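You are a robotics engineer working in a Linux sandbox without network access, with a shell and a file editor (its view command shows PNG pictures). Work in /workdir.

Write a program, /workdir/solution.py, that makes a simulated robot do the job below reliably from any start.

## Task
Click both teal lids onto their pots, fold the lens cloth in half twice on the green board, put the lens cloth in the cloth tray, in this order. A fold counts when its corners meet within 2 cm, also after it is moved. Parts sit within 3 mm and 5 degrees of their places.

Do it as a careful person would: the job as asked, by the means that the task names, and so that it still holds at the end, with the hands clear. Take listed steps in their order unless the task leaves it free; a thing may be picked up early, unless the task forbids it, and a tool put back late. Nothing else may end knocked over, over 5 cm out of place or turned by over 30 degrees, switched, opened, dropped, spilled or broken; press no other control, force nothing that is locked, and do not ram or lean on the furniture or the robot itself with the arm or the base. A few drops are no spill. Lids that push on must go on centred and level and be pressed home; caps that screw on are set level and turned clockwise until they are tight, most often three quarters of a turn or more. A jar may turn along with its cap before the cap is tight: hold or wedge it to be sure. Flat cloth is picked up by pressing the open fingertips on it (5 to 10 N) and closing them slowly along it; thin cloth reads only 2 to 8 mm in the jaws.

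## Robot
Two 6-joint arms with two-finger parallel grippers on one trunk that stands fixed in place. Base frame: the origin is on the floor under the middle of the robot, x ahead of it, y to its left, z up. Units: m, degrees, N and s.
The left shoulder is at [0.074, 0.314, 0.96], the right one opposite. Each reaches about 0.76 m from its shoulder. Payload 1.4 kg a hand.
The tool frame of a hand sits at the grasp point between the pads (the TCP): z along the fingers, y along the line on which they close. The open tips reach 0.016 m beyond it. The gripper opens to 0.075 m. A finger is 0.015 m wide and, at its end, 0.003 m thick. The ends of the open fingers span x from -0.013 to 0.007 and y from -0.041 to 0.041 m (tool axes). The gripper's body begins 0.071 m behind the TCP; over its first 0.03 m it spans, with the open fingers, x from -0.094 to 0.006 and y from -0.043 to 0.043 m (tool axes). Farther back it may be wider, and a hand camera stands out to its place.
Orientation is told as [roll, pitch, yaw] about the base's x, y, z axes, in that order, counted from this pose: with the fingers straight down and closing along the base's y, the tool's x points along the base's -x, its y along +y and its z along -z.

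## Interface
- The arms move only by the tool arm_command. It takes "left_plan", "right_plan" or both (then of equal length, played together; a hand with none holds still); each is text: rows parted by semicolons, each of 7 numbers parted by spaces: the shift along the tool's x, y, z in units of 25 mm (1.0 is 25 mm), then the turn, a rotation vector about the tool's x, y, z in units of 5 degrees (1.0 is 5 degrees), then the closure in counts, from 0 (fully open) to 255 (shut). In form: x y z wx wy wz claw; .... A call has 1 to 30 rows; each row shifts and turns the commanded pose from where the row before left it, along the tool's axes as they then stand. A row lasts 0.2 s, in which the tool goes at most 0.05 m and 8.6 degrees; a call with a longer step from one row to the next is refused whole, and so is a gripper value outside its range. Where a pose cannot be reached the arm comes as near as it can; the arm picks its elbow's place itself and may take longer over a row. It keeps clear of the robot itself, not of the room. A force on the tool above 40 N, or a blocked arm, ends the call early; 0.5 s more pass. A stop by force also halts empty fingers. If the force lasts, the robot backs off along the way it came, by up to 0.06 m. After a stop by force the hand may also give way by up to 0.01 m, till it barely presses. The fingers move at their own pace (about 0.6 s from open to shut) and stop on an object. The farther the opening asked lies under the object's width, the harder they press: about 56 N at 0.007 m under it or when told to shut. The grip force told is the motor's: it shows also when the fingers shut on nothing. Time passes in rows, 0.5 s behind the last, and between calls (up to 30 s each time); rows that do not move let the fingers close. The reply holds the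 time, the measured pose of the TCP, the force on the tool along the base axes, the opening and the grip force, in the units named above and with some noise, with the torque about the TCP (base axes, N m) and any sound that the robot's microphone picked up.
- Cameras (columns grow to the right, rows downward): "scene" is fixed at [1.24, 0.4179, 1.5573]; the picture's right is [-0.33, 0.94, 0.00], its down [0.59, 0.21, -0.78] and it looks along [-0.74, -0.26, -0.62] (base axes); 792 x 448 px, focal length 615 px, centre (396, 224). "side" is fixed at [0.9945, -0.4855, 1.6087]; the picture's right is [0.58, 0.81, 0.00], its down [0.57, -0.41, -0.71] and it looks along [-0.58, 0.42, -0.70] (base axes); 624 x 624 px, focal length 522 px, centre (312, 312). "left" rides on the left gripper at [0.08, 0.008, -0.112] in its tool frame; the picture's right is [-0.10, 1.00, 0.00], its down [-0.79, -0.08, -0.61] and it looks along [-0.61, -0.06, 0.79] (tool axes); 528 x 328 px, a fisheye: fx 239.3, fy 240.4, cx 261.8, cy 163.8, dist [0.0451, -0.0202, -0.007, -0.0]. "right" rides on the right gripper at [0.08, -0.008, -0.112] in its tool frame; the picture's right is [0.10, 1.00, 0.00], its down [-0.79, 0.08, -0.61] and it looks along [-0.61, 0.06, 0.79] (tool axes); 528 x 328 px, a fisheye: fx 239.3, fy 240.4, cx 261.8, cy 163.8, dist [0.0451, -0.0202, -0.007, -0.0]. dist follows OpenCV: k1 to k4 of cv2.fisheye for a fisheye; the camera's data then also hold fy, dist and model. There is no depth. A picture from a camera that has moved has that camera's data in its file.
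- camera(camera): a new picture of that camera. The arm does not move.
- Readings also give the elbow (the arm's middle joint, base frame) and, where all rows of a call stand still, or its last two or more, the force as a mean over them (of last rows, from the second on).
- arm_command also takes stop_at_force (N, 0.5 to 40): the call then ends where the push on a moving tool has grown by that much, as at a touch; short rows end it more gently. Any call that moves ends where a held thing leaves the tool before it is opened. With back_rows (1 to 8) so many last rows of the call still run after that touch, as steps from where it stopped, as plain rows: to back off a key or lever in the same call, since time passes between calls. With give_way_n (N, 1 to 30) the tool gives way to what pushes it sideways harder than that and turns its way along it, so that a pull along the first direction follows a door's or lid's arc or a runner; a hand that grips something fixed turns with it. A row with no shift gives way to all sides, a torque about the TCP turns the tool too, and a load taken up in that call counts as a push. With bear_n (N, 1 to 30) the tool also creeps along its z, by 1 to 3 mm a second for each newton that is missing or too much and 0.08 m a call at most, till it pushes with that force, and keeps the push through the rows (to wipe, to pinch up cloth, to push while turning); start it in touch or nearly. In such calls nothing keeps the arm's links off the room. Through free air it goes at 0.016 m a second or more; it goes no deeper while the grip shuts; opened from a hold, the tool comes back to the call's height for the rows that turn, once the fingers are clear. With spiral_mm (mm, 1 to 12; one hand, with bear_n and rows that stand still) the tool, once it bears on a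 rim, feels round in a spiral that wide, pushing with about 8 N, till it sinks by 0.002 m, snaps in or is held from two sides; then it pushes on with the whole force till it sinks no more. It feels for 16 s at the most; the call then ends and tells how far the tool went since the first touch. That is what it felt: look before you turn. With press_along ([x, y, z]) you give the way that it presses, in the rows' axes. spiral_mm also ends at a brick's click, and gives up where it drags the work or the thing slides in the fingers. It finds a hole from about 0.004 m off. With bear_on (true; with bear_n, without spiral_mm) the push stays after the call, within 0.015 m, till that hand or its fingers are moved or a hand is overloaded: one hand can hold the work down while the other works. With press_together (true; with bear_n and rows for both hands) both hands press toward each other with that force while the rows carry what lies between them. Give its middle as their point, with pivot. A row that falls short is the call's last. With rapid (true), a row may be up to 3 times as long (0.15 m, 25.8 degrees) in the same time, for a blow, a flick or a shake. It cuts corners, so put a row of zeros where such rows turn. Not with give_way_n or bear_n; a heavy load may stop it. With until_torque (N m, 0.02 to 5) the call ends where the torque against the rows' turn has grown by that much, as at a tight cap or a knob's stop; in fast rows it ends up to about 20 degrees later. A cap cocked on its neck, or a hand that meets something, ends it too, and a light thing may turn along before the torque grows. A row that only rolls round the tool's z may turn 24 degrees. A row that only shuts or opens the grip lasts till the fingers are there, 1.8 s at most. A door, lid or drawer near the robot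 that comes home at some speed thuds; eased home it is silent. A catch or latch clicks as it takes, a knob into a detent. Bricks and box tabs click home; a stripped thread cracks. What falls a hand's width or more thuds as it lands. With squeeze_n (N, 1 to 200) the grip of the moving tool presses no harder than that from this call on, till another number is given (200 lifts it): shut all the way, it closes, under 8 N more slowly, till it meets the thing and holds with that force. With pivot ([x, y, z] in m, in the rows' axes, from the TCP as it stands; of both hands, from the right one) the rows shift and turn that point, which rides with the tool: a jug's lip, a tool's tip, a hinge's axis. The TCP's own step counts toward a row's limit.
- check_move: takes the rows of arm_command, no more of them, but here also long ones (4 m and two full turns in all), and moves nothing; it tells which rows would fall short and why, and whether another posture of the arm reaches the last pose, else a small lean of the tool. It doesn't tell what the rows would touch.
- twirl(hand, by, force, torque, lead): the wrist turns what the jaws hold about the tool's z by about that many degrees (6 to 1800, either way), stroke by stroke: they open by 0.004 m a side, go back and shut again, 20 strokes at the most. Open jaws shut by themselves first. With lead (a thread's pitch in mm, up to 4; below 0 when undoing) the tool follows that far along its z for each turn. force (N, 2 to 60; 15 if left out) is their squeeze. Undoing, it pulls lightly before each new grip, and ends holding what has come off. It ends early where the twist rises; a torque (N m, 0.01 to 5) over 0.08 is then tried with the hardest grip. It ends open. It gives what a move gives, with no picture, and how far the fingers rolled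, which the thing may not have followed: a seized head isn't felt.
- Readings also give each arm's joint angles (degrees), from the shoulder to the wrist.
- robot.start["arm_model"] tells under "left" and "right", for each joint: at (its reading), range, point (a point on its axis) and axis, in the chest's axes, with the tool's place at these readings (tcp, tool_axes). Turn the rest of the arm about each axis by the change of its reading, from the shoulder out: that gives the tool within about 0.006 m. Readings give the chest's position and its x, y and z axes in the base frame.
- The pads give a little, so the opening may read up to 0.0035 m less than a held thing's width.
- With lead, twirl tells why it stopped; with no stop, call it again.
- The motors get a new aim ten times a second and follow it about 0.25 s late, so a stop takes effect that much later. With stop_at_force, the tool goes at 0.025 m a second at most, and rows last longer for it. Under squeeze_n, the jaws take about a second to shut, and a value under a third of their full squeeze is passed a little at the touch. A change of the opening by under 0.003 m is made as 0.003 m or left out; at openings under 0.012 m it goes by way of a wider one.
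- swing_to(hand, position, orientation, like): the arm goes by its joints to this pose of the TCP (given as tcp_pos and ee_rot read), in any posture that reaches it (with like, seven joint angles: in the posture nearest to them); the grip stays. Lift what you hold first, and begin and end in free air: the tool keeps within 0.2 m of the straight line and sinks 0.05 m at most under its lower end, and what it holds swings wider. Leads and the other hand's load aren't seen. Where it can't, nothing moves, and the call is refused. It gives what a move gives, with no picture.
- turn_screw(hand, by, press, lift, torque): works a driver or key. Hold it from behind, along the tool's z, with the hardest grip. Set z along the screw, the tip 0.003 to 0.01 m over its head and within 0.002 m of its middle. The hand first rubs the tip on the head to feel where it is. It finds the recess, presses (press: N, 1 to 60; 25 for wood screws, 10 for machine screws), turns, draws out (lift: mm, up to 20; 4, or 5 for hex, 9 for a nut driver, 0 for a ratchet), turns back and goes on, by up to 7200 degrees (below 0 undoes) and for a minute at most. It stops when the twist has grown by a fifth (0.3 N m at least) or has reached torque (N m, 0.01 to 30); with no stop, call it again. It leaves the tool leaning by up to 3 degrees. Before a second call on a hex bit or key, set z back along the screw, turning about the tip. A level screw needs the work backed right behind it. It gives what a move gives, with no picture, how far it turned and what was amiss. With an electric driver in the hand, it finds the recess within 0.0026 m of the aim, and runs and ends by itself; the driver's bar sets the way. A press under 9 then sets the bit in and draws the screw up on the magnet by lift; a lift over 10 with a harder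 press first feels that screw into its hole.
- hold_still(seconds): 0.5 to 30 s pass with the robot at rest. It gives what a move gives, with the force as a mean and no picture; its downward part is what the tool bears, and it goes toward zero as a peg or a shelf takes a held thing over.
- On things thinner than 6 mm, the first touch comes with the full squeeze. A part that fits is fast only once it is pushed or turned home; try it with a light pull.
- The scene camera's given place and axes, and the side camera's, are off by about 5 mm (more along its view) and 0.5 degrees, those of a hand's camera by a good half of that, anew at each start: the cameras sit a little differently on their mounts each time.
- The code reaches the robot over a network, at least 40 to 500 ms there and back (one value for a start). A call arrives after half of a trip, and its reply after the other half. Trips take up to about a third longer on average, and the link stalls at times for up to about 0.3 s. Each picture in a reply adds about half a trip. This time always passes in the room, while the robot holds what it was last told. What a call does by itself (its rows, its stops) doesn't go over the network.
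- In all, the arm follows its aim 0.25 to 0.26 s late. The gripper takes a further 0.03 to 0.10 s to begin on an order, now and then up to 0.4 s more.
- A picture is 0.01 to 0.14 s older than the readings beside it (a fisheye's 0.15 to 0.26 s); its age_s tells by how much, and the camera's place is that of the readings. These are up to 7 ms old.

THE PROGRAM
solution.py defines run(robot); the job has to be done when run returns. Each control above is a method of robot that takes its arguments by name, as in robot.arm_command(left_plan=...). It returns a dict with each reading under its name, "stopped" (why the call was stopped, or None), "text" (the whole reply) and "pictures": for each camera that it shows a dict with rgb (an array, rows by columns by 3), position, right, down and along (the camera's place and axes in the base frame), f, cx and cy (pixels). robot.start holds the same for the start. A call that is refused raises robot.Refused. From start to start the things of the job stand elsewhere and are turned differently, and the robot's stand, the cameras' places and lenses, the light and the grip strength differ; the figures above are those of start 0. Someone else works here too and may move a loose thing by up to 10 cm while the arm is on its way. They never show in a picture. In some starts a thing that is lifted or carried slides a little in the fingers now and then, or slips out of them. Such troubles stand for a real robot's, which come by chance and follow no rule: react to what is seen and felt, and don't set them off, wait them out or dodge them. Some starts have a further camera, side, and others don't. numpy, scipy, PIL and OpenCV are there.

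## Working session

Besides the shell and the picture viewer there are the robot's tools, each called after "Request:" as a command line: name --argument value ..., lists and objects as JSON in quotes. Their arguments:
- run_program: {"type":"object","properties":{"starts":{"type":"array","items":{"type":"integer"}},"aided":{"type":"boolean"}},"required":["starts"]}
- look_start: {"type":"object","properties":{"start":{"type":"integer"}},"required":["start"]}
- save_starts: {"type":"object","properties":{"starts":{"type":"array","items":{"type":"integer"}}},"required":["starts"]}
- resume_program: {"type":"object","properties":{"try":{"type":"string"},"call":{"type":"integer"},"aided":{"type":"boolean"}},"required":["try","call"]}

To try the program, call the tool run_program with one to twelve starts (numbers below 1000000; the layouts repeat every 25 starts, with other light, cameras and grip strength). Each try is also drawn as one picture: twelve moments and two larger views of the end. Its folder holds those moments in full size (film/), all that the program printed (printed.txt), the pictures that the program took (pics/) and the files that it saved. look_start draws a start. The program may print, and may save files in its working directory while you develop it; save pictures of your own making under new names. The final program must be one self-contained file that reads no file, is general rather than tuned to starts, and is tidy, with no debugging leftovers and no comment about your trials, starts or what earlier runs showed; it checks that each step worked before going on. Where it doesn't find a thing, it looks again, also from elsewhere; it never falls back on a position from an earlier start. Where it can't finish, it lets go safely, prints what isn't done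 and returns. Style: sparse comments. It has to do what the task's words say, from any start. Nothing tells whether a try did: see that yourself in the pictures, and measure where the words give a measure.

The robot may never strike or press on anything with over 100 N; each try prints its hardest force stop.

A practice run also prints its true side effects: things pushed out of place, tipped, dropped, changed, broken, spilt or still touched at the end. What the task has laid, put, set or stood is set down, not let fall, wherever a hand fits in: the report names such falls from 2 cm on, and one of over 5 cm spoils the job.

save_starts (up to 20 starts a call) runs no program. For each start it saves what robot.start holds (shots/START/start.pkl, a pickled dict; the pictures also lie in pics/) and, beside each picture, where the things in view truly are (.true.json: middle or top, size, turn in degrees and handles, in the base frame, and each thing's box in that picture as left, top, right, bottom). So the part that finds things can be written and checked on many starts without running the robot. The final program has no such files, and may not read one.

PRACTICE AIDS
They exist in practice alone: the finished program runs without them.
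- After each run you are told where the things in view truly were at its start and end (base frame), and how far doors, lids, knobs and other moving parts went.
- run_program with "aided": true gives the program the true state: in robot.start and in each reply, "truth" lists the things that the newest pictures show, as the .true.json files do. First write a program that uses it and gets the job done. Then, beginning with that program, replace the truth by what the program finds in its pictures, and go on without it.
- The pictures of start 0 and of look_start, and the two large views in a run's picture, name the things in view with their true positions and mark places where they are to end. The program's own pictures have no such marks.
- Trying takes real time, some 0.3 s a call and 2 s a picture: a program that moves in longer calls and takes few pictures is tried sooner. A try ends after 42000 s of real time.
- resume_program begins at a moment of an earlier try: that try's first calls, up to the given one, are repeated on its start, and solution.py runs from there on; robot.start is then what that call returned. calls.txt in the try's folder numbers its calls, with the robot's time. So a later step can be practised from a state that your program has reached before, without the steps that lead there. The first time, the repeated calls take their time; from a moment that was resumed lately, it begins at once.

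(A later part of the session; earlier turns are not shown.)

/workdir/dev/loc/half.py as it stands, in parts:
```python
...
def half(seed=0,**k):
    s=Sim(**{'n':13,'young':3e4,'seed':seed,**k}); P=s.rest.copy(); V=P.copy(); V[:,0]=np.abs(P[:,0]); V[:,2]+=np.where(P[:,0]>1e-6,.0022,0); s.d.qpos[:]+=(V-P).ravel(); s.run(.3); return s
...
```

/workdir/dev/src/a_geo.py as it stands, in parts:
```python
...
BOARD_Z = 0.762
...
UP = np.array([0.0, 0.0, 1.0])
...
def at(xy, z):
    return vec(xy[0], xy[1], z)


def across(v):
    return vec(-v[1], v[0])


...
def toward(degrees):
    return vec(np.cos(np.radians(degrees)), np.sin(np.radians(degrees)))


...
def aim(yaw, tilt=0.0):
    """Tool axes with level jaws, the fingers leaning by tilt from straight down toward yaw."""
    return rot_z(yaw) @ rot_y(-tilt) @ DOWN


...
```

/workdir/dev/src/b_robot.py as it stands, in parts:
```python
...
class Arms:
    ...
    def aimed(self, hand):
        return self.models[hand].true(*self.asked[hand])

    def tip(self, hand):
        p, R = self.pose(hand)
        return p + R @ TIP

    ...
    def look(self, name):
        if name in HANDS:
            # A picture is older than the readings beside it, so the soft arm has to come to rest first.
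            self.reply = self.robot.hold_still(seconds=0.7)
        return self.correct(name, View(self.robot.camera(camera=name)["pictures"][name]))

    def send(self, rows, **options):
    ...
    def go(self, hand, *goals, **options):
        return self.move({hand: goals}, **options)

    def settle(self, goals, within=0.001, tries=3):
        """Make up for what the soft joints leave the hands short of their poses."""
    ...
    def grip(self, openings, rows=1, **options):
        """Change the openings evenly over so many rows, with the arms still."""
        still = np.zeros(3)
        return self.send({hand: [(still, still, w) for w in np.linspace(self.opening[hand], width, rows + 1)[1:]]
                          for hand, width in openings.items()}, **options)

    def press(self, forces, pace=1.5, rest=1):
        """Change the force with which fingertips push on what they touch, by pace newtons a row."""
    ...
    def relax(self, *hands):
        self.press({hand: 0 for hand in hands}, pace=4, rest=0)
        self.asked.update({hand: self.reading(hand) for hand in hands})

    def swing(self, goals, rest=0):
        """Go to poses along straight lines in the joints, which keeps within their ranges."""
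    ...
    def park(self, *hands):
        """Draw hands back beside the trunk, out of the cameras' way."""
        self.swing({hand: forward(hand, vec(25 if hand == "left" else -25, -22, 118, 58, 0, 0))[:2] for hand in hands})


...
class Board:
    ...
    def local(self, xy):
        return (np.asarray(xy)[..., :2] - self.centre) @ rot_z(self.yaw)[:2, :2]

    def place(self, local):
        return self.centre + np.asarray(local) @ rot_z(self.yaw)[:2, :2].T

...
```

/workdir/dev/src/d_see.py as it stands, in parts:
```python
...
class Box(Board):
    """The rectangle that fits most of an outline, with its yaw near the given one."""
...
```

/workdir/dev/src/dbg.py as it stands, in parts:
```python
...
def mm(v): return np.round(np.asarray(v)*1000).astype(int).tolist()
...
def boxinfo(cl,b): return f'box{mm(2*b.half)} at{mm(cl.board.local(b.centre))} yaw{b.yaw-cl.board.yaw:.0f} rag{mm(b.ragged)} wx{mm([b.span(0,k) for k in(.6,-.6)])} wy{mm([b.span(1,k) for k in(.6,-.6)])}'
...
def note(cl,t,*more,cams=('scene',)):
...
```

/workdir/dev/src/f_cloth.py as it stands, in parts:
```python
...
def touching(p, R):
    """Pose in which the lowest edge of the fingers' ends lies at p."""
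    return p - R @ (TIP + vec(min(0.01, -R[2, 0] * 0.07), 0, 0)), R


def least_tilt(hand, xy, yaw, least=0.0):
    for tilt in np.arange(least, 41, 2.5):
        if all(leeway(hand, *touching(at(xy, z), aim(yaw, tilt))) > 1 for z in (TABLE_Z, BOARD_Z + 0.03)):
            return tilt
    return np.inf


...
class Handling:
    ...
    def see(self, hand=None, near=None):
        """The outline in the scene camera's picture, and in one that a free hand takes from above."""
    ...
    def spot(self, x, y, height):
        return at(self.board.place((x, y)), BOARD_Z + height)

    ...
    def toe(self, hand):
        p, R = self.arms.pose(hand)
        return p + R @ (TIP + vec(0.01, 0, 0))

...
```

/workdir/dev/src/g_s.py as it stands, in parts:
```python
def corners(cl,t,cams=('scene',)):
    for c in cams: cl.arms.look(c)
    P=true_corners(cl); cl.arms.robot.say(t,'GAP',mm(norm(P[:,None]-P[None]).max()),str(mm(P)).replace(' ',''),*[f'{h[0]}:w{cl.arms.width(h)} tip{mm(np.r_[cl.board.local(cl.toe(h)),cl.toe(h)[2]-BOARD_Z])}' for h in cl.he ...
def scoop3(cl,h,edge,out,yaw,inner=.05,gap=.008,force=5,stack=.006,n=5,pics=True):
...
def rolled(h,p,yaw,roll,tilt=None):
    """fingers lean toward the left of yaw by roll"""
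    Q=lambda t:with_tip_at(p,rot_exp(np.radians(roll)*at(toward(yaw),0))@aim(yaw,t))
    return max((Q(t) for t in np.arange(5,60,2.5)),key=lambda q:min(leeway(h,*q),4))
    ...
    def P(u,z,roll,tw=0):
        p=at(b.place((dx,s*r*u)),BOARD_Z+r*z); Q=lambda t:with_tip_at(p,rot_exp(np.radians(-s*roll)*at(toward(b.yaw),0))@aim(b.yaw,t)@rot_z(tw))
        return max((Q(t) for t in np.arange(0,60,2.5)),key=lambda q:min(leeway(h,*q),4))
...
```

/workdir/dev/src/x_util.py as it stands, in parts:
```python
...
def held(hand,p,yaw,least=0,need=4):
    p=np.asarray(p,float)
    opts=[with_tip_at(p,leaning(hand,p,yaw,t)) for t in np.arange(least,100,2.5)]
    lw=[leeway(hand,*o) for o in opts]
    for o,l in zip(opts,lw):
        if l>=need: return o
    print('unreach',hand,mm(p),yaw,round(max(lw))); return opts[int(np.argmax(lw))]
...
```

```bash
cd /workdir/dev; cat src/a_geo.py; cat build.sh
```

```text
"""Click both lids onto their pots, spread and fold the lens cloth twice, and lay it in its tray."""
import re
from itertools import combinations

import cv2
import numpy as np
from scipy import ndimage
from scipy.optimize import least_squares
from scipy.spatial.transform import Rotation

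HANDS = ("left", "right")
OTHER = {"left": "right", "right": "left"}

# Sizes of the bench and of the things on it, in metres.
TABLE_Z = 0.750
BOARD_Z = 0.762
BOARD_HALF = np.array([0.17, 0.18])

# The arm's geometry; the fingertips are given in the tool frame.
BASE = {"left": np.array([0.06, 0.3, 0.96]), "right": np.array([0.06, -0.3, 0.96])}
SHOULDER, UPPER_ARM, FOREARM, WRIST, ELBOW_ZERO = 0.02, 0.264, 0.2522, 0.074, 13.77
TOOL = np.array([0.044, 0.0, 0.1667])
TIP = np.array([-0.003, 0.0, 0.016])
FULL_WIDTH = 0.075
STIFFNESS = np.array([80, 80, 80, 10, 10, 10])  # N m a radian

UP = np.array([0.0, 0.0, 1.0])
DOWN = np.diag([-1.0, 1.0, -1.0])


class Trouble(Exception):
    """A step could not be done."""


# ---------------------------------------------------------------- geometry

def vec(*values):
    return np.array(values, float)


def norm(v):
    return np.linalg.norm(v, axis=-1)


def unit(v):
    v = np.asarray(v, float)
    return v / (norm(v)[..., None] + 1e-12)


def at(xy, z):
    return vec(xy[0], xy[1], z)


def across(v):
    return vec(-v[1], v[0])


def bearing(v):
    return np.degrees(np.arctan2(v[1], v[0]))


def toward(degrees):
    return vec(np.cos(np.radians(degrees)), np.sin(np.radians(degrees)))


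def wrap(degrees, period=360):
    return (degrees + period / 2) % period - period / 2


def rot_exp(v):
    return Rotation.from_rotvec(v).as_matrix()


def rot_log(R):
    return Rotation.from_matrix(R).as_rotvec()


def rot_x(degrees):
    c, s = toward(degrees)
    return np.array([[1, 0, 0], [0, c, -s], [0, s, c]])


def rot_y(degrees):
    c, s = toward(degrees)
    return np.array([[c, 0, s], [0, 1, 0], [-s, 0, c]])


def rot_z(degrees):
    c, s = toward(degrees)
    return np.array([[c, -s, 0], [s, c, 0], [0, 0, 1]])


def nearest_rotation(M):
    u, _, v = np.linalg.svd(np.asarray(M, float))
    return u @ v


def aim(yaw, tilt=0.0):
    """Tool axes with level jaws, the fingers leaning by tilt from straight down toward yaw."""
    return rot_z(yaw) @ rot_y(-tilt) @ DOWN


def heading(hand, p):
    return bearing(np.asarray(p)[:2] - BASE[hand][:2])


def forward(hand, q):
    """TCP pose for the joints (heading, shoulder, elbow, pitch, side, roll), and the links' ends."""
    joints = [vec(SHOULDER, 0, 0)]
    for length, angle in ((UPPER_ARM, q[1]), (FOREARM, q[1] + q[2] - ELBOW_ZERO), (WRIST, q[1] + q[2] + q[3])):
        c, s = toward(angle)
        joints.append(joints[-1] + length * vec(s, 0, c))
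    turn = rot_z(q[0])
    joints = BASE[hand] + np.array(joints) @ turn.T
    R = turn @ rot_y(q[1] + q[2] + q[3] - 180) @ rot_x(q[4]) @ rot_z(-q[5]) @ DOWN
    return joints[-1] + R @ TOOL, R, joints


def inverse(hand, p, R):
    """Joints for a TCP pose, and how much farther the arm could stretch."""
    w = p - R @ TOOL - BASE[hand]
    turn = np.arctan2(w[1], w[0])
    out, side = vec(np.cos(turn), np.sin(turn), 0), vec(-np.sin(turn), np.cos(turn), 0)
    pitch = np.arctan2(R[:, 2] @ out, R[2, 2]) % (2 * np.pi)
    lean = np.arcsin(np.clip(R[:, 2] @ side, -1, 1))
    r, u = w @ out - SHOULDER - WRIST * np.sin(pitch), w[2] - WRIST * np.cos(pitch)
    span = np.hypot(r, u)
    bend = np.arccos(np.clip((span ** 2 - UPPER_ARM ** 2 - FOREARM ** 2) / (2 * UPPER_ARM * FOREARM), -1, 1))
    shoulder = np.arctan2(r, u) - np.arctan2(FOREARM * np.sin(bend), UPPER_ARM + FOREARM * np.cos(bend))
    axis = UP * np.sin(pitch) - out * np.cos(pitch)
    roll = np.arctan2(R[:, 1] @ axis, -R[:, 0] @ axis)
    q = np.degrees([turn, shoulder, bend, pitch - shoulder - bend, lean, roll])
    return q + vec(0, 0, ELBOW_ZERO, -ELBOW_ZERO, 0, 0), UPPER_ARM + FOREARM - span


def leeway(hand, p, R):
    """Least distance from a limit of the arm, in degrees or millimetres; below 0 is out of reach."""
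    q, slack = inverse(hand, p, R)
    return min(slack * 1000 - 15, 112 - q[1], 168 - q[2], 84 - abs(q[3]), 82 - abs(q[4]), 110 - abs(q[5]))


def with_tip_at(p, R):
    return p - R @ TIP, R


def pushing(hand, p, R, force):
    """The pose to ask of the soft joints so that fingertips resting in this pose push with that force."""
    if not np.any(force):
        return p, R
    q = inverse(hand, p, R)[0]
    tips = np.array([P + Q @ TIP for P, Q, _ in (forward(hand, q + d) for d in 0.01 * np.eye(7, 6))])
    levers = (tips[:6] - tips[6]) / np.radians(0.01)
    return forward(hand, q + np.degrees(levers @ force / STIFFNESS))[:2]


def between(a, b, t):
    return a[0] + (b[0] - a[0]) * t, a[1] @ rot_exp(rot_log(a[1].T @ b[1]) * t)


def rows_needed(a, b, step, turn):
    angle = np.degrees(norm(rot_log(a[1].T @ b[1])))
    return max(1, int(np.ceil(max(norm(b[0] - a[0]) / step, angle / turn))))


class ArmModel:
    """Maps what the motors read to where the hand and its camera truly are."""

    # Joint offsets (degrees), sag (degrees a metre of lever), camera shift (mm), camera turn (degrees).
    USUAL = vec(0, 0, 0, 0, 0, 0, 1.8, 1.5, 2.2, 0, 0, 0, 0, 0, 0)
    SPREAD = vec(1.5, 1.5, 2, 3, 3, 4, 1, 1, 1, 2.5, 2.5, 2.5, 0.25, 0.25, 0.25)

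    def __init__(self, hand, start):
        self.hand = hand
        self.errors = self.USUAL.copy()
        model, picture = start["arm_model"][hand], View(start["pictures"][hand])
        p, R = np.add(model["tcp"], start["chest position"]), nearest_rotation(np.transpose(model["tool_axes"]))
        self.mount = R.T @ (picture.p - p), R.T @ picture.R

    def joint_errors(self, q):
        p, R, joints = forward(self.hand, q)
        out = toward(q[0])
        shoulder, elbow, wrist, load = (x[:2] @ out for x in (*joints[:3], p - 0.1 * R[:, 2]))
        levers = vec((elbow + load) / 2 - shoulder, load - elbow, load - wrist)
        return self.errors[:6] + np.r_[0, self.errors[6:9] * levers, 0, 0]

    def true(self, p, R):
        q = inverse(self.hand, p, R)[0]
        return forward(self.hand, q + self.joint_errors(q))[:2]

    def read(self, p, R):
        q = inverse(self.hand, p, R)[0]
        return forward(self.hand, q - self.joint_errors(q))[:2]

    def camera_mount(self):
        return self.mount[0] + self.errors[9:12] / 1000, rot_exp(np.radians(self.errors[12:])) @ self.mount[1]

    def true_tool(self, camera_p, camera_R):
        R = camera_R @ self.mount[1].T
        return self.true(camera_p - R @ self.mount[0], R)

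    def true_camera(self, camera_p, camera_R):
        p, R = self.true_tool(camera_p, camera_R)
        shift, turn = self.camera_mount()
        return p + R @ shift, R @ turn


# ---------------------------------------------------------------- pictures

class View:
    """A picture with its camera."""

    def __init__(self, picture):
        self.rgb = np.ascontiguousarray(picture["rgb"])
        self.height, self.width = self.rgb.shape[:2]
        self.p = np.array(picture["position"], float)
        self.R = nearest_rotation(np.transpose([picture["right"], picture["down"], picture["along"]]))
        self.told = self.p, self.R
        self.focal = vec(picture["f"], picture.get("fy", picture["f"]))
        self.centre = vec(picture["cx"], picture["cy"]) - 0.5
        self.fisheye = picture.get("model") == "fisheye"
        self.dist = np.array(picture.get("dist", np.zeros(4)), float)
        self.tool = None

    def bend(self, angle):
        q, k = angle * angle, self.dist
        return angle * (1 + q * (k[0] + q * (k[1] + q * (k[2] + q * k[3]))))

    def pixel(self, points):
        X = (np.asarray(points, float) - self.p) @ self.R
        if not self.fisheye:
            return X[..., :2] / np.maximum(X[..., 2:], 1e-3) * self.focal + self.centre
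        r = norm(X[..., :2]) + 1e-12
        scale = self.bend(np.minimum(np.arctan2(r, X[..., 2]), 1.45)) / r
        return X[..., :2] * scale[..., None] * self.focal + self.centre

    def own_rays(self, pixels):
        m = (np.asarray(pixels, float) - self.centre) / self.focal
        if not self.fisheye:
            return unit(np.concatenate([m, np.ones_like(m[..., :1])], -1))
        r = np.minimum(norm(m), 1.35) + 1e-12
        angle = r
        for _ in range(8):
            angle = angle + r - self.bend(angle)
        return np.concatenate([unit(m) * np.sin(angle)[..., None], np.cos(angle)[..., None]], -1)

    def rays(self, pixels):
        return self.own_rays(pixels) @ self.R.T

    def on_level(self, pixels, z):
        d = self.rays(pixels)
        return self.p + d * ((z - self.p[2]) / np.minimum(d[..., 2], -1e-3))[..., None]

    def inside(self, pixels, border=2):
        ok = np.all((pixels >= border) & (pixels <= vec(self.width, self.height) - 1 - border), -1)
        return ok & (norm((pixels - self.centre) / self.focal) < 1.08) if self.fisheye else ok

    def sample(self, image, pixels):
        pixels = np.asarray(pixels)
        return ndimage.map_coordinates(image, [pixels[..., 1], pixels[..., 0]], order=1, mode="nearest")

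    def smooth(self, sigma=0.7):
        return cv2.GaussianBlur(self.rgb.astype(np.float32), (0, 0), sigma)


def hues(image):
    """Log ratios of green to red and of blue to green."""
    logs = np.log(np.asarray(image, np.float32) + 6)
    return logs[..., 1] - logs[..., 0], logs[..., 2] - logs[..., 1]


class Plan:
    """A level grid on which pictures are redrawn as seen from straight above."""

    def __init__(self, low, high, cell):
        self.low, self.cell = np.asarray(low, float), cell
        self.shape = tuple(np.ceil((np.asarray(high) - self.low) / cell).astype(int)[::-1])
        self.xy = self.place(np.indices(self.shape)[::-1].transpose(1, 2, 0))

    def place(self, cells):
        return self.low + np.asarray(cells) * self.cell

    def index(self, xy):
        return (np.asarray(xy) - self.low) / self.cell

    def draw(self, view, image, z):
        pixels = view.pixel(np.dstack([self.xy, np.zeros(self.shape) + z])).astype(np.float32)
        return cv2.remap(image, pixels, None, cv2.INTER_LINEAR), view.inside(pixels)


def blobs(mask, least):
    """Connected parts of a mask with at least so many cells, the largest first."""
    count, labels, stats, _ = cv2.connectedComponentsWithStats(mask.astype(np.uint8))
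    order = sorted(range(1, count), key=lambda k: -stats[k, 4])
    return [labels == k for k in order if stats[k, 4] >= least]


def outline(mask):
    return max(cv2.findContours(mask.astype(np.uint8), cv2.RETR_EXTERNAL, cv2.CHAIN_APPROX_NONE)[0], key=len)[:, 0]


def disc(radius):
    return cv2.getStructuringElement(cv2.MORPH_ELLIPSE, (2 * radius + 1, 2 * radius + 1))


def opened(mask, radius):
    return cv2.morphologyEx(mask.astype(np.uint8), cv2.MORPH_OPEN, disc(radius)) > 0


def closed(mask, radius):
    return cv2.morphologyEx(mask.astype(np.uint8), cv2.MORPH_CLOSE, disc(radius)) > 0


def edge_points(view, mask, level, reach=4):
    """Sub-pixel outline of a mask where level falls, with the colours inside and outside of it."""
    points = outline(mask).astype(float)
    along = unit(np.roll(points, -4, 0) - np.roll(points, 4, 0))
    outward = np.c_[-along[:, 1], along[:, 0]]
    steps = np.arange(-reach, reach + 0.01, 0.25)
    profile = view.sample(level, points[:, None] + steps[:, None] * outward[:, None])
    middle = (profile[:, :4].mean(1) + profile[:, -4:].mean(1)) / 2
    i, n = np.maximum((profile < middle[:, None]).argmax(1), 1), np.arange(len(points))
    part = np.clip((profile[n, i - 1] - middle) / (profile[n, i - 1] - profile[n, i] + 1e-9), 0, 1)
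    points = points + outward * (steps[i - 1] + 0.25 * part)[:, None]
    image = view.smooth()
    inner, outer = (np.stack([view.sample(image[..., k], points + s * reach * outward) for k in range(3)], -1)
                    for s in (-1, 1))
    keep = view.inside(points, reach)
    return points[keep], inner[keep], outer[keep]
#!/bin/bash
cd /workdir/dev/src; cat "$@" > /workdir/solution.py; python3 -m py_compile /workdir/solution.py && echo built
```

```bash
cd /workdir/dev; cat src/c_lids.py
```

```text
# ---------------------------------------------------------------- finding lids, pots and the tray

LID_RADIUS, LID_HEIGHT = 0.026, 0.013
POT_RADIUS, POT_Z, POT_GAP = 0.0222, 0.798, 0.080
LOOSE_Z, HOME_Z = TABLE_Z + LID_HEIGHT, 0.803
LEFT_SIDE = Plan((0.25, -0.2), (0.78, 0.6), 0.002)


class Tray(Board):
    half = vec(0.115, 0.115)
    floor, rim = 0.754, 0.770


def stencil(plan, reach):
    size = int(reach / plan.cell)
    return (np.indices((2 * size + 1,) * 2)[::-1].transpose(1, 2, 0) - size) * plan.cell


def mean_under(image, weights):
    return cv2.filter2D(np.asarray(image, np.float32), -1, weights / np.abs(weights).sum(),
                        borderType=cv2.BORDER_CONSTANT)


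def find_tray(view):
    """The square that is grey within and wood without."""
    image, seen = BENCH.draw(view, view.smooth(), 0.76)
    grey, offsets = np.clip(hues(image)[1], -0.35, 0.0) * seen, stencil(BENCH, 0.2)
    best, tray = 0.12, None
    for yaw in range(-45, 45, 3):
        beyond = Tray((0, 0), yaw).beyond(offsets)
        bands = [((low < beyond) & (beyond < high)) * 1.0 for low, high in ((-0.025, 0), (0, 0.02))]
        shares = [mean_under(seen, band) for band in bands]
        inner, outer = (mean_under(grey, band) / (share + 0.05) for band, share in zip(bands, shares))
        score = (inner - outer) * (np.minimum(*shares) > 0.5) * (inner > -0.15) * (BENCH.xy[..., 1] > 0.15)
        if score.max() > best:
            best, tray = score.max(), Tray(BENCH.xy.reshape(-1, 2)[score.argmax()], yaw)
    return tray


def round_tops(view, z, radius, coloured):
    """Middles of the plain round tops of that size and colour at height z, the clearest first."""
    image, seen = LEFT_SIDE.draw(view, view.smooth(), z)
    offsets = stencil(LEFT_SIDE, radius + 0.006)
    ring = np.exp(-((norm(offsets) - radius) / LEFT_SIDE.cell) ** 2)
    core = (norm(offsets) < radius - 0.005) * 1.0
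    gx, gy = (cv2.Sobel(np.log(image + 6), -1, *order) / 8 * seen[..., None] for order in ((1, 0), (0, 1)))
    xx, xy, yy = ((a * b).sum(-1) for a, b in ((gx, gx), (gx, gy), (gy, gy)))
    energy = xx + yy + 0.003
    nx, ny = unit(offsets).transpose(2, 0, 1)
    edges = mean_under((xx - yy) / energy, ring * (nx * nx - ny * ny)) + mean_under(2 * xy / energy, ring * nx * ny)
    score = (edges * 2 / np.pi - mean_under(1 - 0.003 / energy, core)) * seen * coloured(*hues(mean_under(image, core)))
    tops = (score == ndimage.maximum_filter(score, 19)) & (score > 0.34)
    return list(LEFT_SIDE.xy[tops][np.argsort(-score[tops])])


def lids_in(view, z=LOOSE_Z):
    return round_tops(view, z, LID_RADIUS, lambda a, b: a > 0.15)


def pots_in(view):
    return round_tops(view, POT_Z, POT_RADIUS, lambda a, b: (np.abs(a) < 0.17) & (b > -0.22))


def fit_round(view, top, axes, radius, height, spread):
    """Fit a short cylinder's rims to edges; returns its top's middle, its axes and the share of rim found.

    spread tells how far it may lie from the guess along its three axes (m) and about its first two (radians).
    """
    image = view.smooth(0.6)
    outward = np.c_[toward(np.arange(0, 360, 4)).T, np.zeros(90)]
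    facing = outward[outward[:, :2] @ unit((axes.T @ (view.p - top))[:2]) > (0.4 if height else 1)]
    own = np.r_[radius * outward, radius * facing - height * UP]
    ahead = own + 0.001 * np.cross(UP, np.r_[outward, facing])

    def pose(x):
        return top + axes @ (x[:3] * spread[:3]), axes @ rot_exp(np.r_[x[3:] * spread[3:], 0])

    def pixels(x, points=own):
        p, R = pose(x)
        return view.pixel(p + points @ R.T)

    x = np.zeros(5)
    for reach in (6, 4, 2.5, 2):
        guess, steps = pixels(x), np.arange(-reach, reach + 0.01, 0.25)
        normal = unit(pixels(x, ahead) - guess)[:, ::-1] * vec(-1, 1)
        lines, half = guess[:, None] + steps[:, None] * normal[:, None], 0.5 * normal[:, None]
        slope = norm(np.stack([view.sample(image[..., k], lines + half) - view.sample(image[..., k], lines - half)
                               for k in range(3)], -1))
        nearest = steps[(slope * np.exp(-0.5 * (steps / reach) ** 2)).argmax(1)]
        slope *= np.abs(steps - nearest[:, None]) < 0.8
        offset = steps[slope.argmax(1)]
        found = (np.abs(offset) < reach - 0.1) & (slope.max(1) > 3) & view.inside(guess)

        def misses(x):
            return (((pixels(x) - guess) * normal).sum(1) - offset) * found

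        x = least_squares(lambda x: np.r_[reach / 4 * np.arctan(4 * misses(x) / reach), 0.7 * x], x).x
    return (*pose(x), np.mean(found & (np.abs(misses(x)) < 0.8)))


def close_up(view, near, z, lid):
    """Top of the lid or bare pot that a hand's picture shows nearest to where it was thought to be."""
    size = (LID_RADIUS, LID_HEIGHT) if lid else (POT_RADIUS, 0)
    for xy in sorted(lids_in(view, z) if lid else pots_in(view), key=lambda xy: norm(xy - near)):
        top, _, share = fit_round(view, at(xy, z), np.eye(3), *size, vec(0.008, 0.008, 0.005, 0.01, 0.01))
        if share > 0.6 and abs(top[2] - z) < 0.016 and norm(xy - near) < 0.15:
            return top if lid else view.on_level(view.pixel(top), z)
    return None


def views(arms, hand, places):
    """Pictures from the fixed cameras with the hand out of their way, then from the hand over these places."""
    arms.park(hand)
    for name in arms.fixed:
        yield arms.look(name)
    for xy in places:
        arms.swing({hand: overhead(arms, hand, at(xy, TABLE_Z), 0.32)}, rest=2)
        yield arms.look(hand)


def overhead(arms, hand, target, height):
    """A pose in reach from which the hand's camera sees target from as straight above as it can."""
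    shift, turn = arms.models[hand].camera_mount()
    now, clear = inverse(hand, *arms.aimed(hand))[0], unit(vec(0, -0.38, 1))
    own = np.c_[vec(1, 0, 0), np.cross(clear, vec(1, 0, 0)), clear]
    for back in np.arange(0, 0.5, 0.03):
        eye = target + at(-back * toward(heading(hand, target)), height)
        along, poses = unit(target - eye), []
        for yaw in range(-180, 180, 15):
            right = unit(np.cross(at(toward(yaw), 0), along))
            R = np.c_[right, np.cross(along, right), along] @ own.T @ turn.T
            if leeway(hand, eye - R @ shift, R) > 2:
                poses.append((eye - R @ shift, R))
        if poses:
            return min(poses, key=lambda pose: np.abs(inverse(hand, *pose)[0] - now).max())
    raise Trouble("a place to be looked at is out of reach")


LEFT_PLACES = [(0.47, 0.2), (0.42, 0.35), (0.45, 0.05), (0.6, 0.25), (0.47, 0.5)]


def search(arms, hand, places, finder, what):
    for view in views(arms, hand, places):
        found = finder(view)
        if found is not None:
            return found
    raise Trouble(what + " could not be found")


# ---------------------------------------------------------------- putting the lids on

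class Lids:
    """Takes each lid with the left hand, leaning as far as its pot's distance asks, and presses it home."""

    hand = "left"
    OPEN = 0.068

    def __init__(self, arms, board):
        self.arms, self.board = arms, board
        self.set_on, self.pressed = 0, []
        self.holder = self.taken_from = None

    def run(self):
        for _ in range(12):
            bare, covered, loose = self.survey()
            if len(covered) < len(self.pressed):
                self.pressed = [xy for xy in self.pressed if any(norm(xy - p) < 0.03 for p in covered)]
            if len(covered) > len(self.pressed):
                self.press_again(max(covered, key=lambda xy: sum(norm(xy - p) for p in self.pressed)))
            elif bare:
                tilt = self.tilt_for(bare[0])
                top = at(loose[0], self.board.height(loose[0]) + LID_HEIGHT)
                held = self.take(top, tilt, bare + covered + loose[1:])
                if held:
                    self.put_on(held, bare[0], tilt)
            else:
                return
        raise Trouble("a lid would not go onto its pot")

    def reaches(self, pot, tilt, margin):
        R = aim(heading(self.hand, pot), tilt)
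        return all(leeway(self.hand, *self.over(at(pot, z), R)) > margin for z in (HOME_Z, HOME_Z + 0.075))

    def tilt_for(self, pot):
        return next((tilt for tilt in range(20, 40, 2) if self.reaches(pot, tilt, 4)), 40)

    def survey(self):
        """The bare pots, the farthest first, the covered pots and the loose lids."""
        def doubt(pair):
            (a, lid_a), (b, lid_b) = pair
            moved = 0 if self.holder is None else norm((a + b) / 2 - self.holder)
            off = abs(norm(a - b) - POT_GAP)
            return off + moved + 0.02 * (lid_a + lid_b) + (off > 0.008) + (lid_a + lid_b > self.set_on)

        pots = None
        for view in views(self.arms, self.hand, LEFT_PLACES):
            tops = [(xy, False) for xy in pots_in(view)] + [(xy, True) for xy in lids_in(view, HOME_Z)]
            pots = min((pair for pair in combinations(tops, 2) if doubt(pair) < 0.2), key=doubt, default=pots)
            if pots:
                bare, covered = ([xy for xy, lid in pots if lid == wanted] for wanted in (False, True))
                loose = [xy for xy in lids_in(view) if all(
                    norm(view.on_level(view.pixel(at(xy, LOOSE_Z)), HOME_Z)[:2] - p) > 0.03 for p in covered)]
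                if loose or not bare:
                    self.holder = np.mean(bare + covered, 0)
                    return sorted(bare, key=lambda xy: -norm(xy - BASE[self.hand][:2])), covered, loose
        raise Trouble("a lid or its pot could not be found")

    @staticmethod
    def over(top, R):
        """Pose of the hand about a lid with that top, the fingers' ends just above its lower rim."""
        sunk = 0.005 * -R[2, 2] + 0.008 * abs(R[2, 0])
        return top + UP * (max(sunk - 0.0045, 0) - LID_HEIGHT / 2) - R @ vec(-0.001, 0, 0.011), R

    def free_aim(self, top, tilt, others):
        """Axes in reach that keep the fingers and the camera off the neighbours."""
        def merit(twist):
            p, R = self.over(top, aim(heading(self.hand, top) + twist, tilt))
            gaps = [0.012]
            for part, size in (((0, 0.04, 0.01), 0.006), ((0, -0.04, 0.01), 0.006), ((0.08, 0, -0.112), 0.04)):
                point = p + R @ part
                if point[2] - size < HOME_Z:
                    gaps += [norm(point[:2] - xy) - LID_RADIUS - size for xy in others]
                if point[2] - size < BOARD_Z and self.board.beyond(top) > 0:
                    gaps.append(self.board.beyond(point) - size)
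            reach = min(leeway(self.hand, p + UP * rise, R) for rise in (0, 0.08))
            return min(reach, 1) + 1000 * min(gaps) - abs(twist) / 40

        return aim(heading(self.hand, top) + max(range(-90, 91, 15), key=merit), tilt)

    def take(self, top, tilt, others):
        """Grip a lid; returns its top's middle and its axes in the tool frame."""
        arms, hand = self.arms, self.hand
        for _ in range(3):
            R = self.free_aim(top, tilt, others)
            arms.swing({hand: (*self.over(top + 0.08 * UP, R), self.OPEN)}, rest=2)
            seen = close_up(arms.look(hand), top[:2], top[2], lid=True)
            if seen is None:
                return None
            moved, top = norm(seen - top) > 0.02, seen
            if moved:
                continue
            arms.go(hand, self.over(top + 0.02 * UP, R), step=0.03, rest=1)
            seen = close_up(arms.look(hand), top[:2], top[2], lid=True)
            if seen is not None and norm(seen - top) < 0.01:
                break
            arms.go(hand, self.over(top + 0.08 * UP, R))
        else:
            return None
        top = self.taken_from = seen
        arms.settle({hand: self.over(top + 0.015 * UP, R)}, 0.002, 1)
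        arms.go(hand, self.over(top, R), step=0.01, rest=1)
        p, Q = arms.pose(hand)
        say_hand(arms, hand, 'at lid'); arms.robot.say('   off', mm(p - self.over(top, R)[0]))  # DEBUG
        arms.grip({hand: 0.0}, squeeze_n=38)
        arms.go(hand, self.over(top + 0.03 * UP, R), self.over(at(top, 0.865), R), step=0.025, rest=1)
        if self.holding():
            return Q.T @ (top - p) * vec(1, 0, 1), Q.T @ rot_z(bearing(Q[:, 1]) - 90)
        arms.grip({hand: self.OPEN})
        return None

    def holding(self):
        return 0.044 < self.arms.width(self.hand) < 0.056

    def in_hand(self, view, held):
        """Where the lid sits in the fingers now; it may have slid."""
        p, R = view.tool
        fits = []
        for shift in ((0, 0, 0), (4, 0, 0), (-4, 0, 0), (0, 0, 4), (0, 0, -4), (9, 0, 0), (-9, 0, 0)):
            fits.append(fit_round(view, p + R @ (held[0] + held[1] @ shift / 1000), R @ held[1], LID_RADIUS,
                                  LID_HEIGHT, vec(0.003, 0.003, 0.003, 0.01, 0.1)))
            if fits[-1][2] > 0.7:
                break
        top, axes, share = max(fits, key=lambda fit: fit[2])
        self.arms.robot.say('   in hand', mm(held[0]), mm(R.T @ (top - p)), np.round(np.degrees(rot_log((R @ held[1]).T @ axes)), 1), round(share, 2), len(fits))  # DEBUG
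        return (R.T @ (top - p), R.T @ axes) if share > 0.5 else held

    def put_on(self, held, pot, tilt):
        arms, hand = self.arms, self.hand
        target = at(pot, POT_Z)

        def holding_at(rise):
            R = rot_z(heading(hand, target)) @ held[1].T
            return target + UP * (HOME_Z - POT_Z + rise) - R @ held[0], R

        for _ in range(5):
            arms.go(hand, holding_at(0.075), step=0.03, rest=2)
            if not self.holding():
                break
            view = arms.look(hand)
            held, seen = self.in_hand(view, held), close_up(view, target[:2], POT_Z, lid=False)
            if seen is None:
                target[:2] = self.find_pot_again(target)
                continue
            moved, target = norm(seen[:2] - target[:2]) > 0.015, seen
            if not self.reaches(target, tilt, -10):
                break
            if moved:
                continue
            arms.go(hand, holding_at(0.016), step=0.025, rest=1)
            arms.settle({hand: holding_at(0.014)}, 0.0007)
            arms.heard = ""
            arms.go(hand, holding_at(0), step=0.005)
            arms.press({hand: -4 * UP})
            p, R = arms.pose(hand)
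            gap = (p + R @ held[0])[2] - holding_at(0)[0][2] - (holding_at(0)[1] @ held[0])[2]
            say_hand(arms, hand, 'set'); arms.robot.say('   gap', mm(gap), mm(p - holding_at(0)[0]), arms.robot.lids())  # DEBUG
            if gap < 0.0045 and self.holding():
                self.press_home((12, 19))
                arms.grip({hand: self.OPEN - 0.004})
                arms.go(hand, holding_at(0.07), step=0.025)
                self.set_on += 1
                self.pressed += [target[:2]] * ("snap" in arms.heard)
                return
            arms.press({hand: 0})
        self.put_down(held)

    def find_pot_again(self, target):
        for name in self.arms.fixed:
            for xy in pots_in(self.arms.look(name)):
                if norm(xy - target[:2]) < 0.15:
                    return xy
        return target[:2] - 0.03 * toward(heading(self.hand, target))

    def press_home(self, forces):
        """Press in steps till the lid snaps; leaning a little with the fingers spares the soft wrist."""
        arms, hand = self.arms, self.hand
        along = unit(-UP + np.clip(-arms.pose(hand)[1][:, 0][2] - 0.18, 0, 0.2) * at(toward(heading(hand, arms.tip(hand))), 0))
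        for force in forces:
            stopped = arms.press({hand: force * along}, pace=2, rest=2)
            say_hand(arms, hand, f'press {force} {arms.heard}')  # DEBUG
            if stopped or "snap" in arms.heard:
                break
        arms.press({hand: 0}, pace=4)

    def press_again(self, pot):
        """A lid that lies on its pot, but was not heard to click, is pressed from above."""
        arms, hand = self.arms, self.hand
        R = aim(heading(hand, pot), self.tilt_for(pot))
        arms.swing({hand: (*self.over(at(pot, HOME_Z + 0.075), R), self.OPEN)})
        top = close_up(arms.look(hand), pot, HOME_Z, lid=True)
        if top is None or norm(top[:2] - pot) > 0.03:
            return
        arms.heard = ""
        arms.go(hand, (*with_tip_at(top + 0.03 * UP, R), 0.02), with_tip_at(top + 0.006 * UP, R), step=0.015)
        arms.settle({hand: with_tip_at(top + 0.006 * UP, R)}, 0.002, 1)
        self.press_home((19, 25, 31, 37))
        arms.go(hand, with_tip_at(top + 0.06 * UP, R))
        if "snap" not in arms.heard:
            print("A lid was pressed as hard as is safe, but no click was heard.")
        self.pressed.append(pot)

    def put_down(self, held):
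        """Set a lid that would not go on back where it lay."""
        arms, hand = self.arms, self.hand
        if self.holding():
            top = self.taken_from
            R = rot_z(heading(hand, top)) @ held[1].T
            arms.go(hand, (at(top, 0.87) - R @ held[0], R), (top - R @ held[0], R), step=0.025, rest=1)
        arms.grip({hand: self.OPEN})
        p, R = arms.aimed(hand)
        arms.go(hand, (at(p, 0.87), R))
```

```bash
cd /workdir/dev; cat >> src/g_s.py <<'EOF'
def push(cl,h='right',s=1,w=.06,over=.011,yaw=90,force=2,n=3,dx=0):
    a=cl.arms; B=cl.board
    b=Box(cl.see(h).rim,B.yaw); note(cl,'quarter',boxinfo(cl,b)); corners(cl,'before',())
    way=at(toward(B.yaw+90*s),0); E=at(b.place((dx,-s*b.half[1])),BOARD_Z); D=B.half[1]+over-s*B.local(b.place((0,s*b.half[1])))[1]
    R=aim(B.yaw+yaw,least_tilt(h,E,B.yaw+yaw,0)); P=lambda d,z:touching(E+way*(d-.008)+z*UP,R)
    a.swing({h:(*P(-.015,.08),w)}); a.go(h,P(-.015,.02),rest=1); a.settle({h:P(-.015,.015)},.001,2); a.go(h,P(-.015,.003),step=.006); a.press({h:-force*UP}); a.look(h)
    last=-.015; z=np.zeros(3)
    for d in np.linspace(0,D,n+1):
        v=a.asked[h][1].T@way*(d-last); k=int(np.ceil((d-last)/.006)); last=d
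        st=a.send({h:[(v/k,z,w)]*k+[(z,z,w)]}); corners(cl,f'push {mm(d)} {st} tip{mm(np.r_[B.local(a.tip(h)),a.tip(h)[2]-BOARD_Z])}',('scene',h))
    a.relax(h); p,R=a.aimed(h); a.go(h,(p-.015*way+.003*UP,R),(p-.02*way+.08*UP,R),step=.015); a.park(h); corners(cl,'pushed'); b=Box(cl.see(h).rim,B.yaw); note(cl,'quarter',boxinfo(cl,b))
EOF
./x 'push(cl)' g_s.py; cat v.py | head -40
```

```text
built
import os; os.environ.setdefault('MODS','a_geo b_robot c_lids d_see f_cloth')
exec(open('/workdir/dev/dl.py').read())
def pics(run):
    out=[]; f=open(f'/workdir/runs/{run}/pics.pkl','rb')
    while True:
        try: n,c,d=pickle.load(f)
        except Exception: return out
        d['rgb']=cv2.imdecode(d['rgb'],1)[...,::-1].copy(); out.append((n,c,mkview(d)))
def logs(run): return {d['n']:d for d in map(json.loads,open(f'/workdir/runs/{run}/log.jsonl'))}
def boardof(run): return Board(*pickle.load(open(f'/workdir/runs/{run}/board.pkl','rb')))
def rn(a): r,s=a.split('_'); return f'{int(r):03}_start{s}'
if __name__=='__main__':
    # v.py mode cols size RUN_START:n,n,a-b ...   mode: raw | top (cloth map from above) | crop
    mode,cols,S=sys.argv[1],int(sys.argv[2]),int(sys.argv[3]); ims=[]
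    for a in sys.argv[4:]:
        run,ns=a.split(':'); run=rn(run); L=logs(run); B=boardof(run); P=pics(run); want=[]
        for t in ns.split(','):
            if '-' in t: lo,hi=map(int,t.split('-')); want+=[p for p in P if lo<=p[0]<=hi]
            else: want.append([p for p in P if p[0]<=int(t)][-1])
        for n,c,v in want:
            T=[t for t in L[n]['truth'] if t['name']=='lens cloth']; W=float(os.environ.get('W',.5))
            if mode=='raw': im=cv2.resize(v.rgb,None,fx=S/v.width,fy=S/v.width,interpolation=cv2.INTER_AREA)
            elif mode=='top':
                m=T[0]['centre'][:2] if T else B.centre; im,px=topimg(v,m,W/2,z=.762,cell=W/S)
                try:
                    Sh=Shape([cloth_map(v,B)]); cv2.polylines(im,[px(Sh.rim)],True,(0,0,255),1)
                    for t in Sh.tips(): cv2.circle(im,tuple(px(t.place).tolist()),2,(255,255,255),-1)
                except Trouble: pass
                for j,p in enumerate(T[0]['own_corners'] if T else []): w=tuple(px(p).tolist()); cv2.circle(im,w,3,(255,0,0),1); cv2.putText(im,str(j),w,0,.45,(255,0,0),1)
            else:
                cc=np.array(T[0]['centre'])+vec(0,0,.01); u=v.pixel(cc); k=S/(W*v.focal[0]/norm(cc-v.p))
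                if c in HANDS: u=v.pixel(v.tool[0]+v.tool[1]@TIP); k=S/float(os.environ.get("PX",400))
                o=vec(S/2,S*.42); im=cv2.warpAffine(v.rgb,np.c_[k*np.eye(2),o-k*u],(S,int(S*.8)),flags=cv2.INTER_CUBIC)
                for j,p in enumerate(T[0]['own_corners']): w=tuple(np.round((v.pixel(p)-u)*k+o).astype(int).tolist()); cv2.circle(im,w,3,(255,0,0),1); cv2.putText(im,str(j),w,0,.45,(255,0,0),1)
            ims.append(label(im,f'{run[1:].replace("start","")} {n} {c}'))
    grid(ims,min(cols,len(ims)),'/workdir/dev/s1.png')
```

Request:
resume_program --try "108_start24" --call 251 --aided true

```text
start 24: the program ran to its end; ended at 521 s after 36 calls; force stops 0; side effects: none; picture: runs/111_start24/film.png
truly, at the start (base frame, m): lens pad holder middle [0.57, 0.094, 0.774], turned 37.0 degrees; teal lid middle [0.449, 0.153, 0.756], turned -80.0 degrees; teal lid middle [0.442, 0.064, 0.756], turned -69.0 degrees; lens cloth middle [0.465, -0.514, 0.769], its own corners [[0.581, -0.49, 0.755], [0.527, -0.573, 0.752], [0.473, -0.557, 0.779], [0.388, -0.417, 0.751]], 30% lying open; green board top [0.526, -0.183, 0.762], turned -90.0 degrees; cloth tray top [0.461, 0.348, 0.754], turned -83.0 degrees; cloth tray middle [0.461, 0.348, 0.76], turned -83.0 degrees; green board middle [0.526, -0.183, 0.756], turned -90.0 degrees; memory chip middle [0.654, 0.494, 0.757], turned -90.0 degrees; microchip middle [0.654, 0.546, 0.757], turned -90.0 degrees
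truly, at the end (base frame, m): lens pad holder middle [0.57, 0.094, 0.774], turned 37.0 degrees; teal lid middle [0.449, 0.153, 0.756], turned -80.0 degrees; teal lid middle [0.442, 0.064, 0.756], turned -69.0 degrees; lens cloth middle [0.478, -0.117, 0.77], its own corners [[0.553, -0.053, 0.764], [0.553, -0.052, 0.763], [0.552, -0.059, 0.764], [0.551, -0.065, 0.763]], 20% lying open; green board top [0.526, -0.182, 0.762], turned -90.0 degrees; cloth tray top [0.461, 0.348, 0.754], turned -83.0 degrees; green board middle [0.526, -0.182, 0.756], turned -90.0 degrees; cloth tray middle [0.461, 0.348, 0.76], turned -83.0 degrees; cordless keyboard middle [0.845, -0.175, 0.764], turned -92.0 degrees
```

```bash
cd /workdir/dev; cat ../runs/111_start24/notes.txt; W=.4 PX=400 python3 v.py crop 4 380 111_24:0-40
```

```text
[4] t486 quarter box[160, 162] at[-55, 45] yaw-0 rag3 wx[160, 161] wy[166, 160] GAP 6 rel[[0,-3],[-2,2],[2,3],[1,-1]] open 0.25 top 32
[4] t486 before GAP 6 [[23,115,4],[21,120,4],[25,121,3],[24,117,1]]
[16] t497 push 0 None tip[-55, -53, 2] GAP 6 [[23,115,4],[21,120,4],[25,121,3],[24,117,1]]
[20] t500 push 22 None tip[-55, -33, 2] GAP 8 [[23,115,4],[21,121,3],[25,122,2],[24,118,1]]
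[24] t504 push 43 None tip[-56, -12, 3] GAP 6 [[23,119,3],[22,123,3],[25,123,2],[24,118,1]]
[28] t507 push 65 None tip[-56, 8, 3] GAP 10 [[25,124,3],[24,127,2],[25,123,2],[24,117,0]]
[32] t514 pushed GAP 13 [[26,129,2],[26,130,1],[25,123,2],[24,117,1]]
[36] t521 quarter box[163, 122] at[-54, 75] yaw-1 rag3 wx[162, 166] wy[125, 121] GAP 13 rel[[1,4],[1,5],[0,-2],[-1,-8]] open 0.2 top 30
```

View /workdir/dev/s1.png

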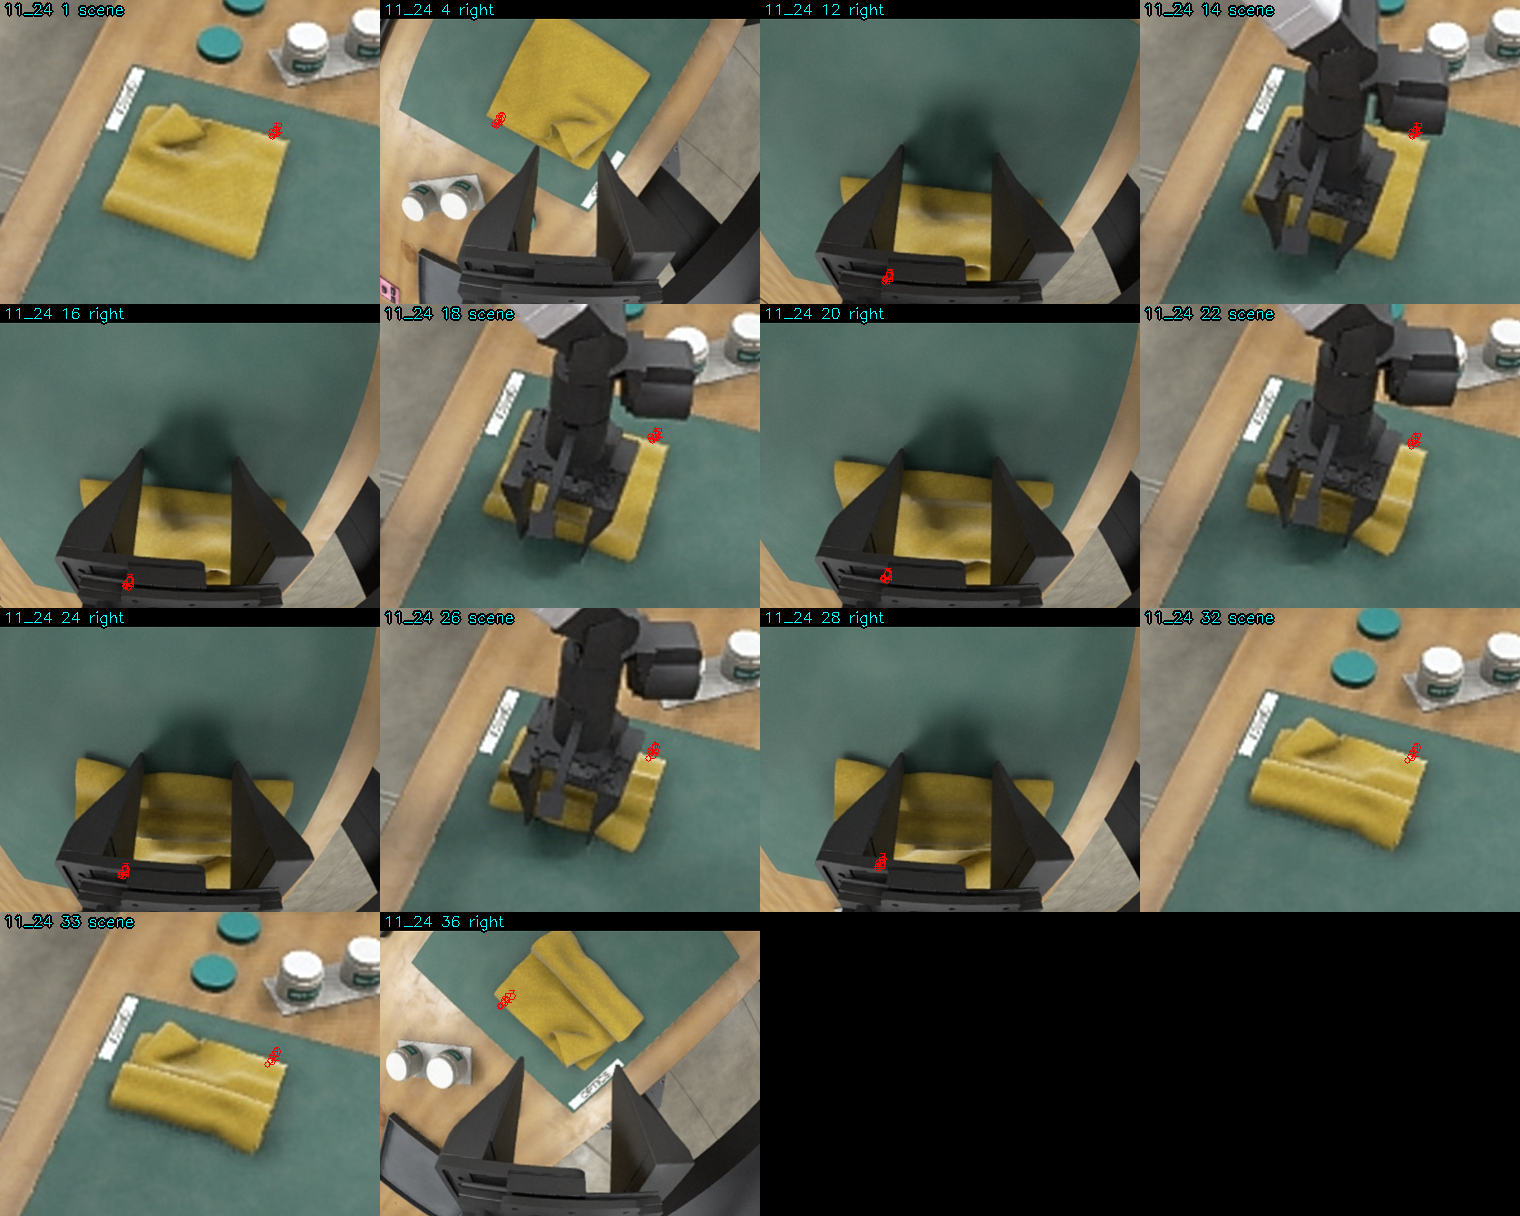

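```bash
cd /workdir/dev; cat >> src/g_s.py <<'EOF'
def xfer(cl,h,side,inner=.028,along=0,end=(-.13,.05),run=.22,yaw=None,roll=30,pics=True,**k):
    """side: outward bearing of the gripped edge relative to the board"""
    a=cl.arms; B=cl.board
    b=Box(cl.see(h).rim,B.yaw); note(cl,'quarter',boxinfo(cl,b)); out=b.yaw+side; d=toward(side)
    E=b.place(d*b.half+across(d)*along); yaw=b.yaw+(yaw if yaw is not None else side+90)
    scoop3(cl,h,E,out,yaw,inner,pics=pics,**k); corners(cl,'scooped',('scene',h))
    here=cl.toe(h); O=at(toward(out),0); sg=np.sign(np.sin(np.radians(out-yaw))); L=.158-inner/2
    P=lambda p,r=0:rolled(h,p,yaw,-sg*r)
    a.go(h,P(here+.03*UP),P(here+.07*UP-.01*O),step=.015,rest=1); corners(cl,'lift')
    a.go(h,P(here+.12*UP-.04*O),P(here+.19*UP-.08*O),step=.025,rest=3); corners(cl,'hang')
    end=cl.spot(*end,.012); start=end-run*O+(L+.01)*UP
    a.go(h,P(at(start,BOARD_Z+.19)),P(start),step=.03,rest=2)
    a.go(h,*[P(start+(end-start)*t,roll*t) for t in(.25,.5)],step=.025,rest=1); corners(cl,'half')
    a.go(h,*[P(start+(end-start)*t,roll*t) for t in(.75,1)],step=.025,rest=1); corners(cl,'laid')
    a.grip({h:.014},3); corners(cl,'open',()); del cl.held[h]; p,R=a.aimed(h)
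    a.go(h,(p-.03*R[:,2],R),step=.01); a.go(h,(p-.03*R[:,2]+.06*UP,R,.04),step=.02); a.park(h); corners(cl,'done'); b=Box(cl.see(h).rim,B.yaw); note(cl,'quarter',boxinfo(cl,b))
EOF
./x 'xfer(cl,"right",-90,inner=.024,end=(-.05,-.06),yaw=0)' g_s.py
```

```text
built
```

Request:
resume_program --try "108_start24" --call 251 --aided true

```text
start 24: the program ran to its end; ended at 543 s after 53 calls; force stops 0; side effects: none; picture: runs/112_start24/film.png
truly, at the start (base frame, m): lens pad holder middle [0.57, 0.094, 0.774], turned 37.0 degrees; teal lid middle [0.449, 0.153, 0.756], turned -80.0 degrees; teal lid middle [0.442, 0.064, 0.756], turned -69.0 degrees; lens cloth middle [0.465, -0.514, 0.769], its own corners [[0.581, -0.49, 0.755], [0.527, -0.573, 0.752], [0.473, -0.557, 0.779], [0.388, -0.417, 0.751]], 30% lying open; green board top [0.526, -0.183, 0.762], turned -90.0 degrees; cloth tray top [0.461, 0.348, 0.754], turned -83.0 degrees; cloth tray middle [0.461, 0.348, 0.76], turned -83.0 degrees; green board middle [0.526, -0.183, 0.756], turned -90.0 degrees; memory chip middle [0.654, 0.494, 0.757], turned -90.0 degrees; microchip middle [0.654, 0.546, 0.757], turned -90.0 degrees
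truly, at the end (base frame, m): lens pad holder middle [0.57, 0.094, 0.774], turned 37.0 degrees; teal lid middle [0.449, 0.153, 0.756], turned -80.0 degrees; teal lid middle [0.442, 0.064, 0.756], turned -69.0 degrees; lens cloth middle [0.462, -0.147, 0.785], its own corners [[0.472, -0.102, 0.78], [0.511, -0.098, 0.763], [0.511, -0.095, 0.763], [0.406, -0.135, 0.763]], 18% lying open; green board top [0.526, -0.183, 0.762], turned -90.0 degrees; cloth tray top [0.461, 0.348, 0.754], turned -83.0 degrees; green board middle [0.526, -0.183, 0.756], turned -90.0 degrees; cloth tray middle [0.461, 0.348, 0.76], turned -83.0 degrees; cordless keyboard middle [0.845, -0.175, 0.764], turned -92.0 degrees
```

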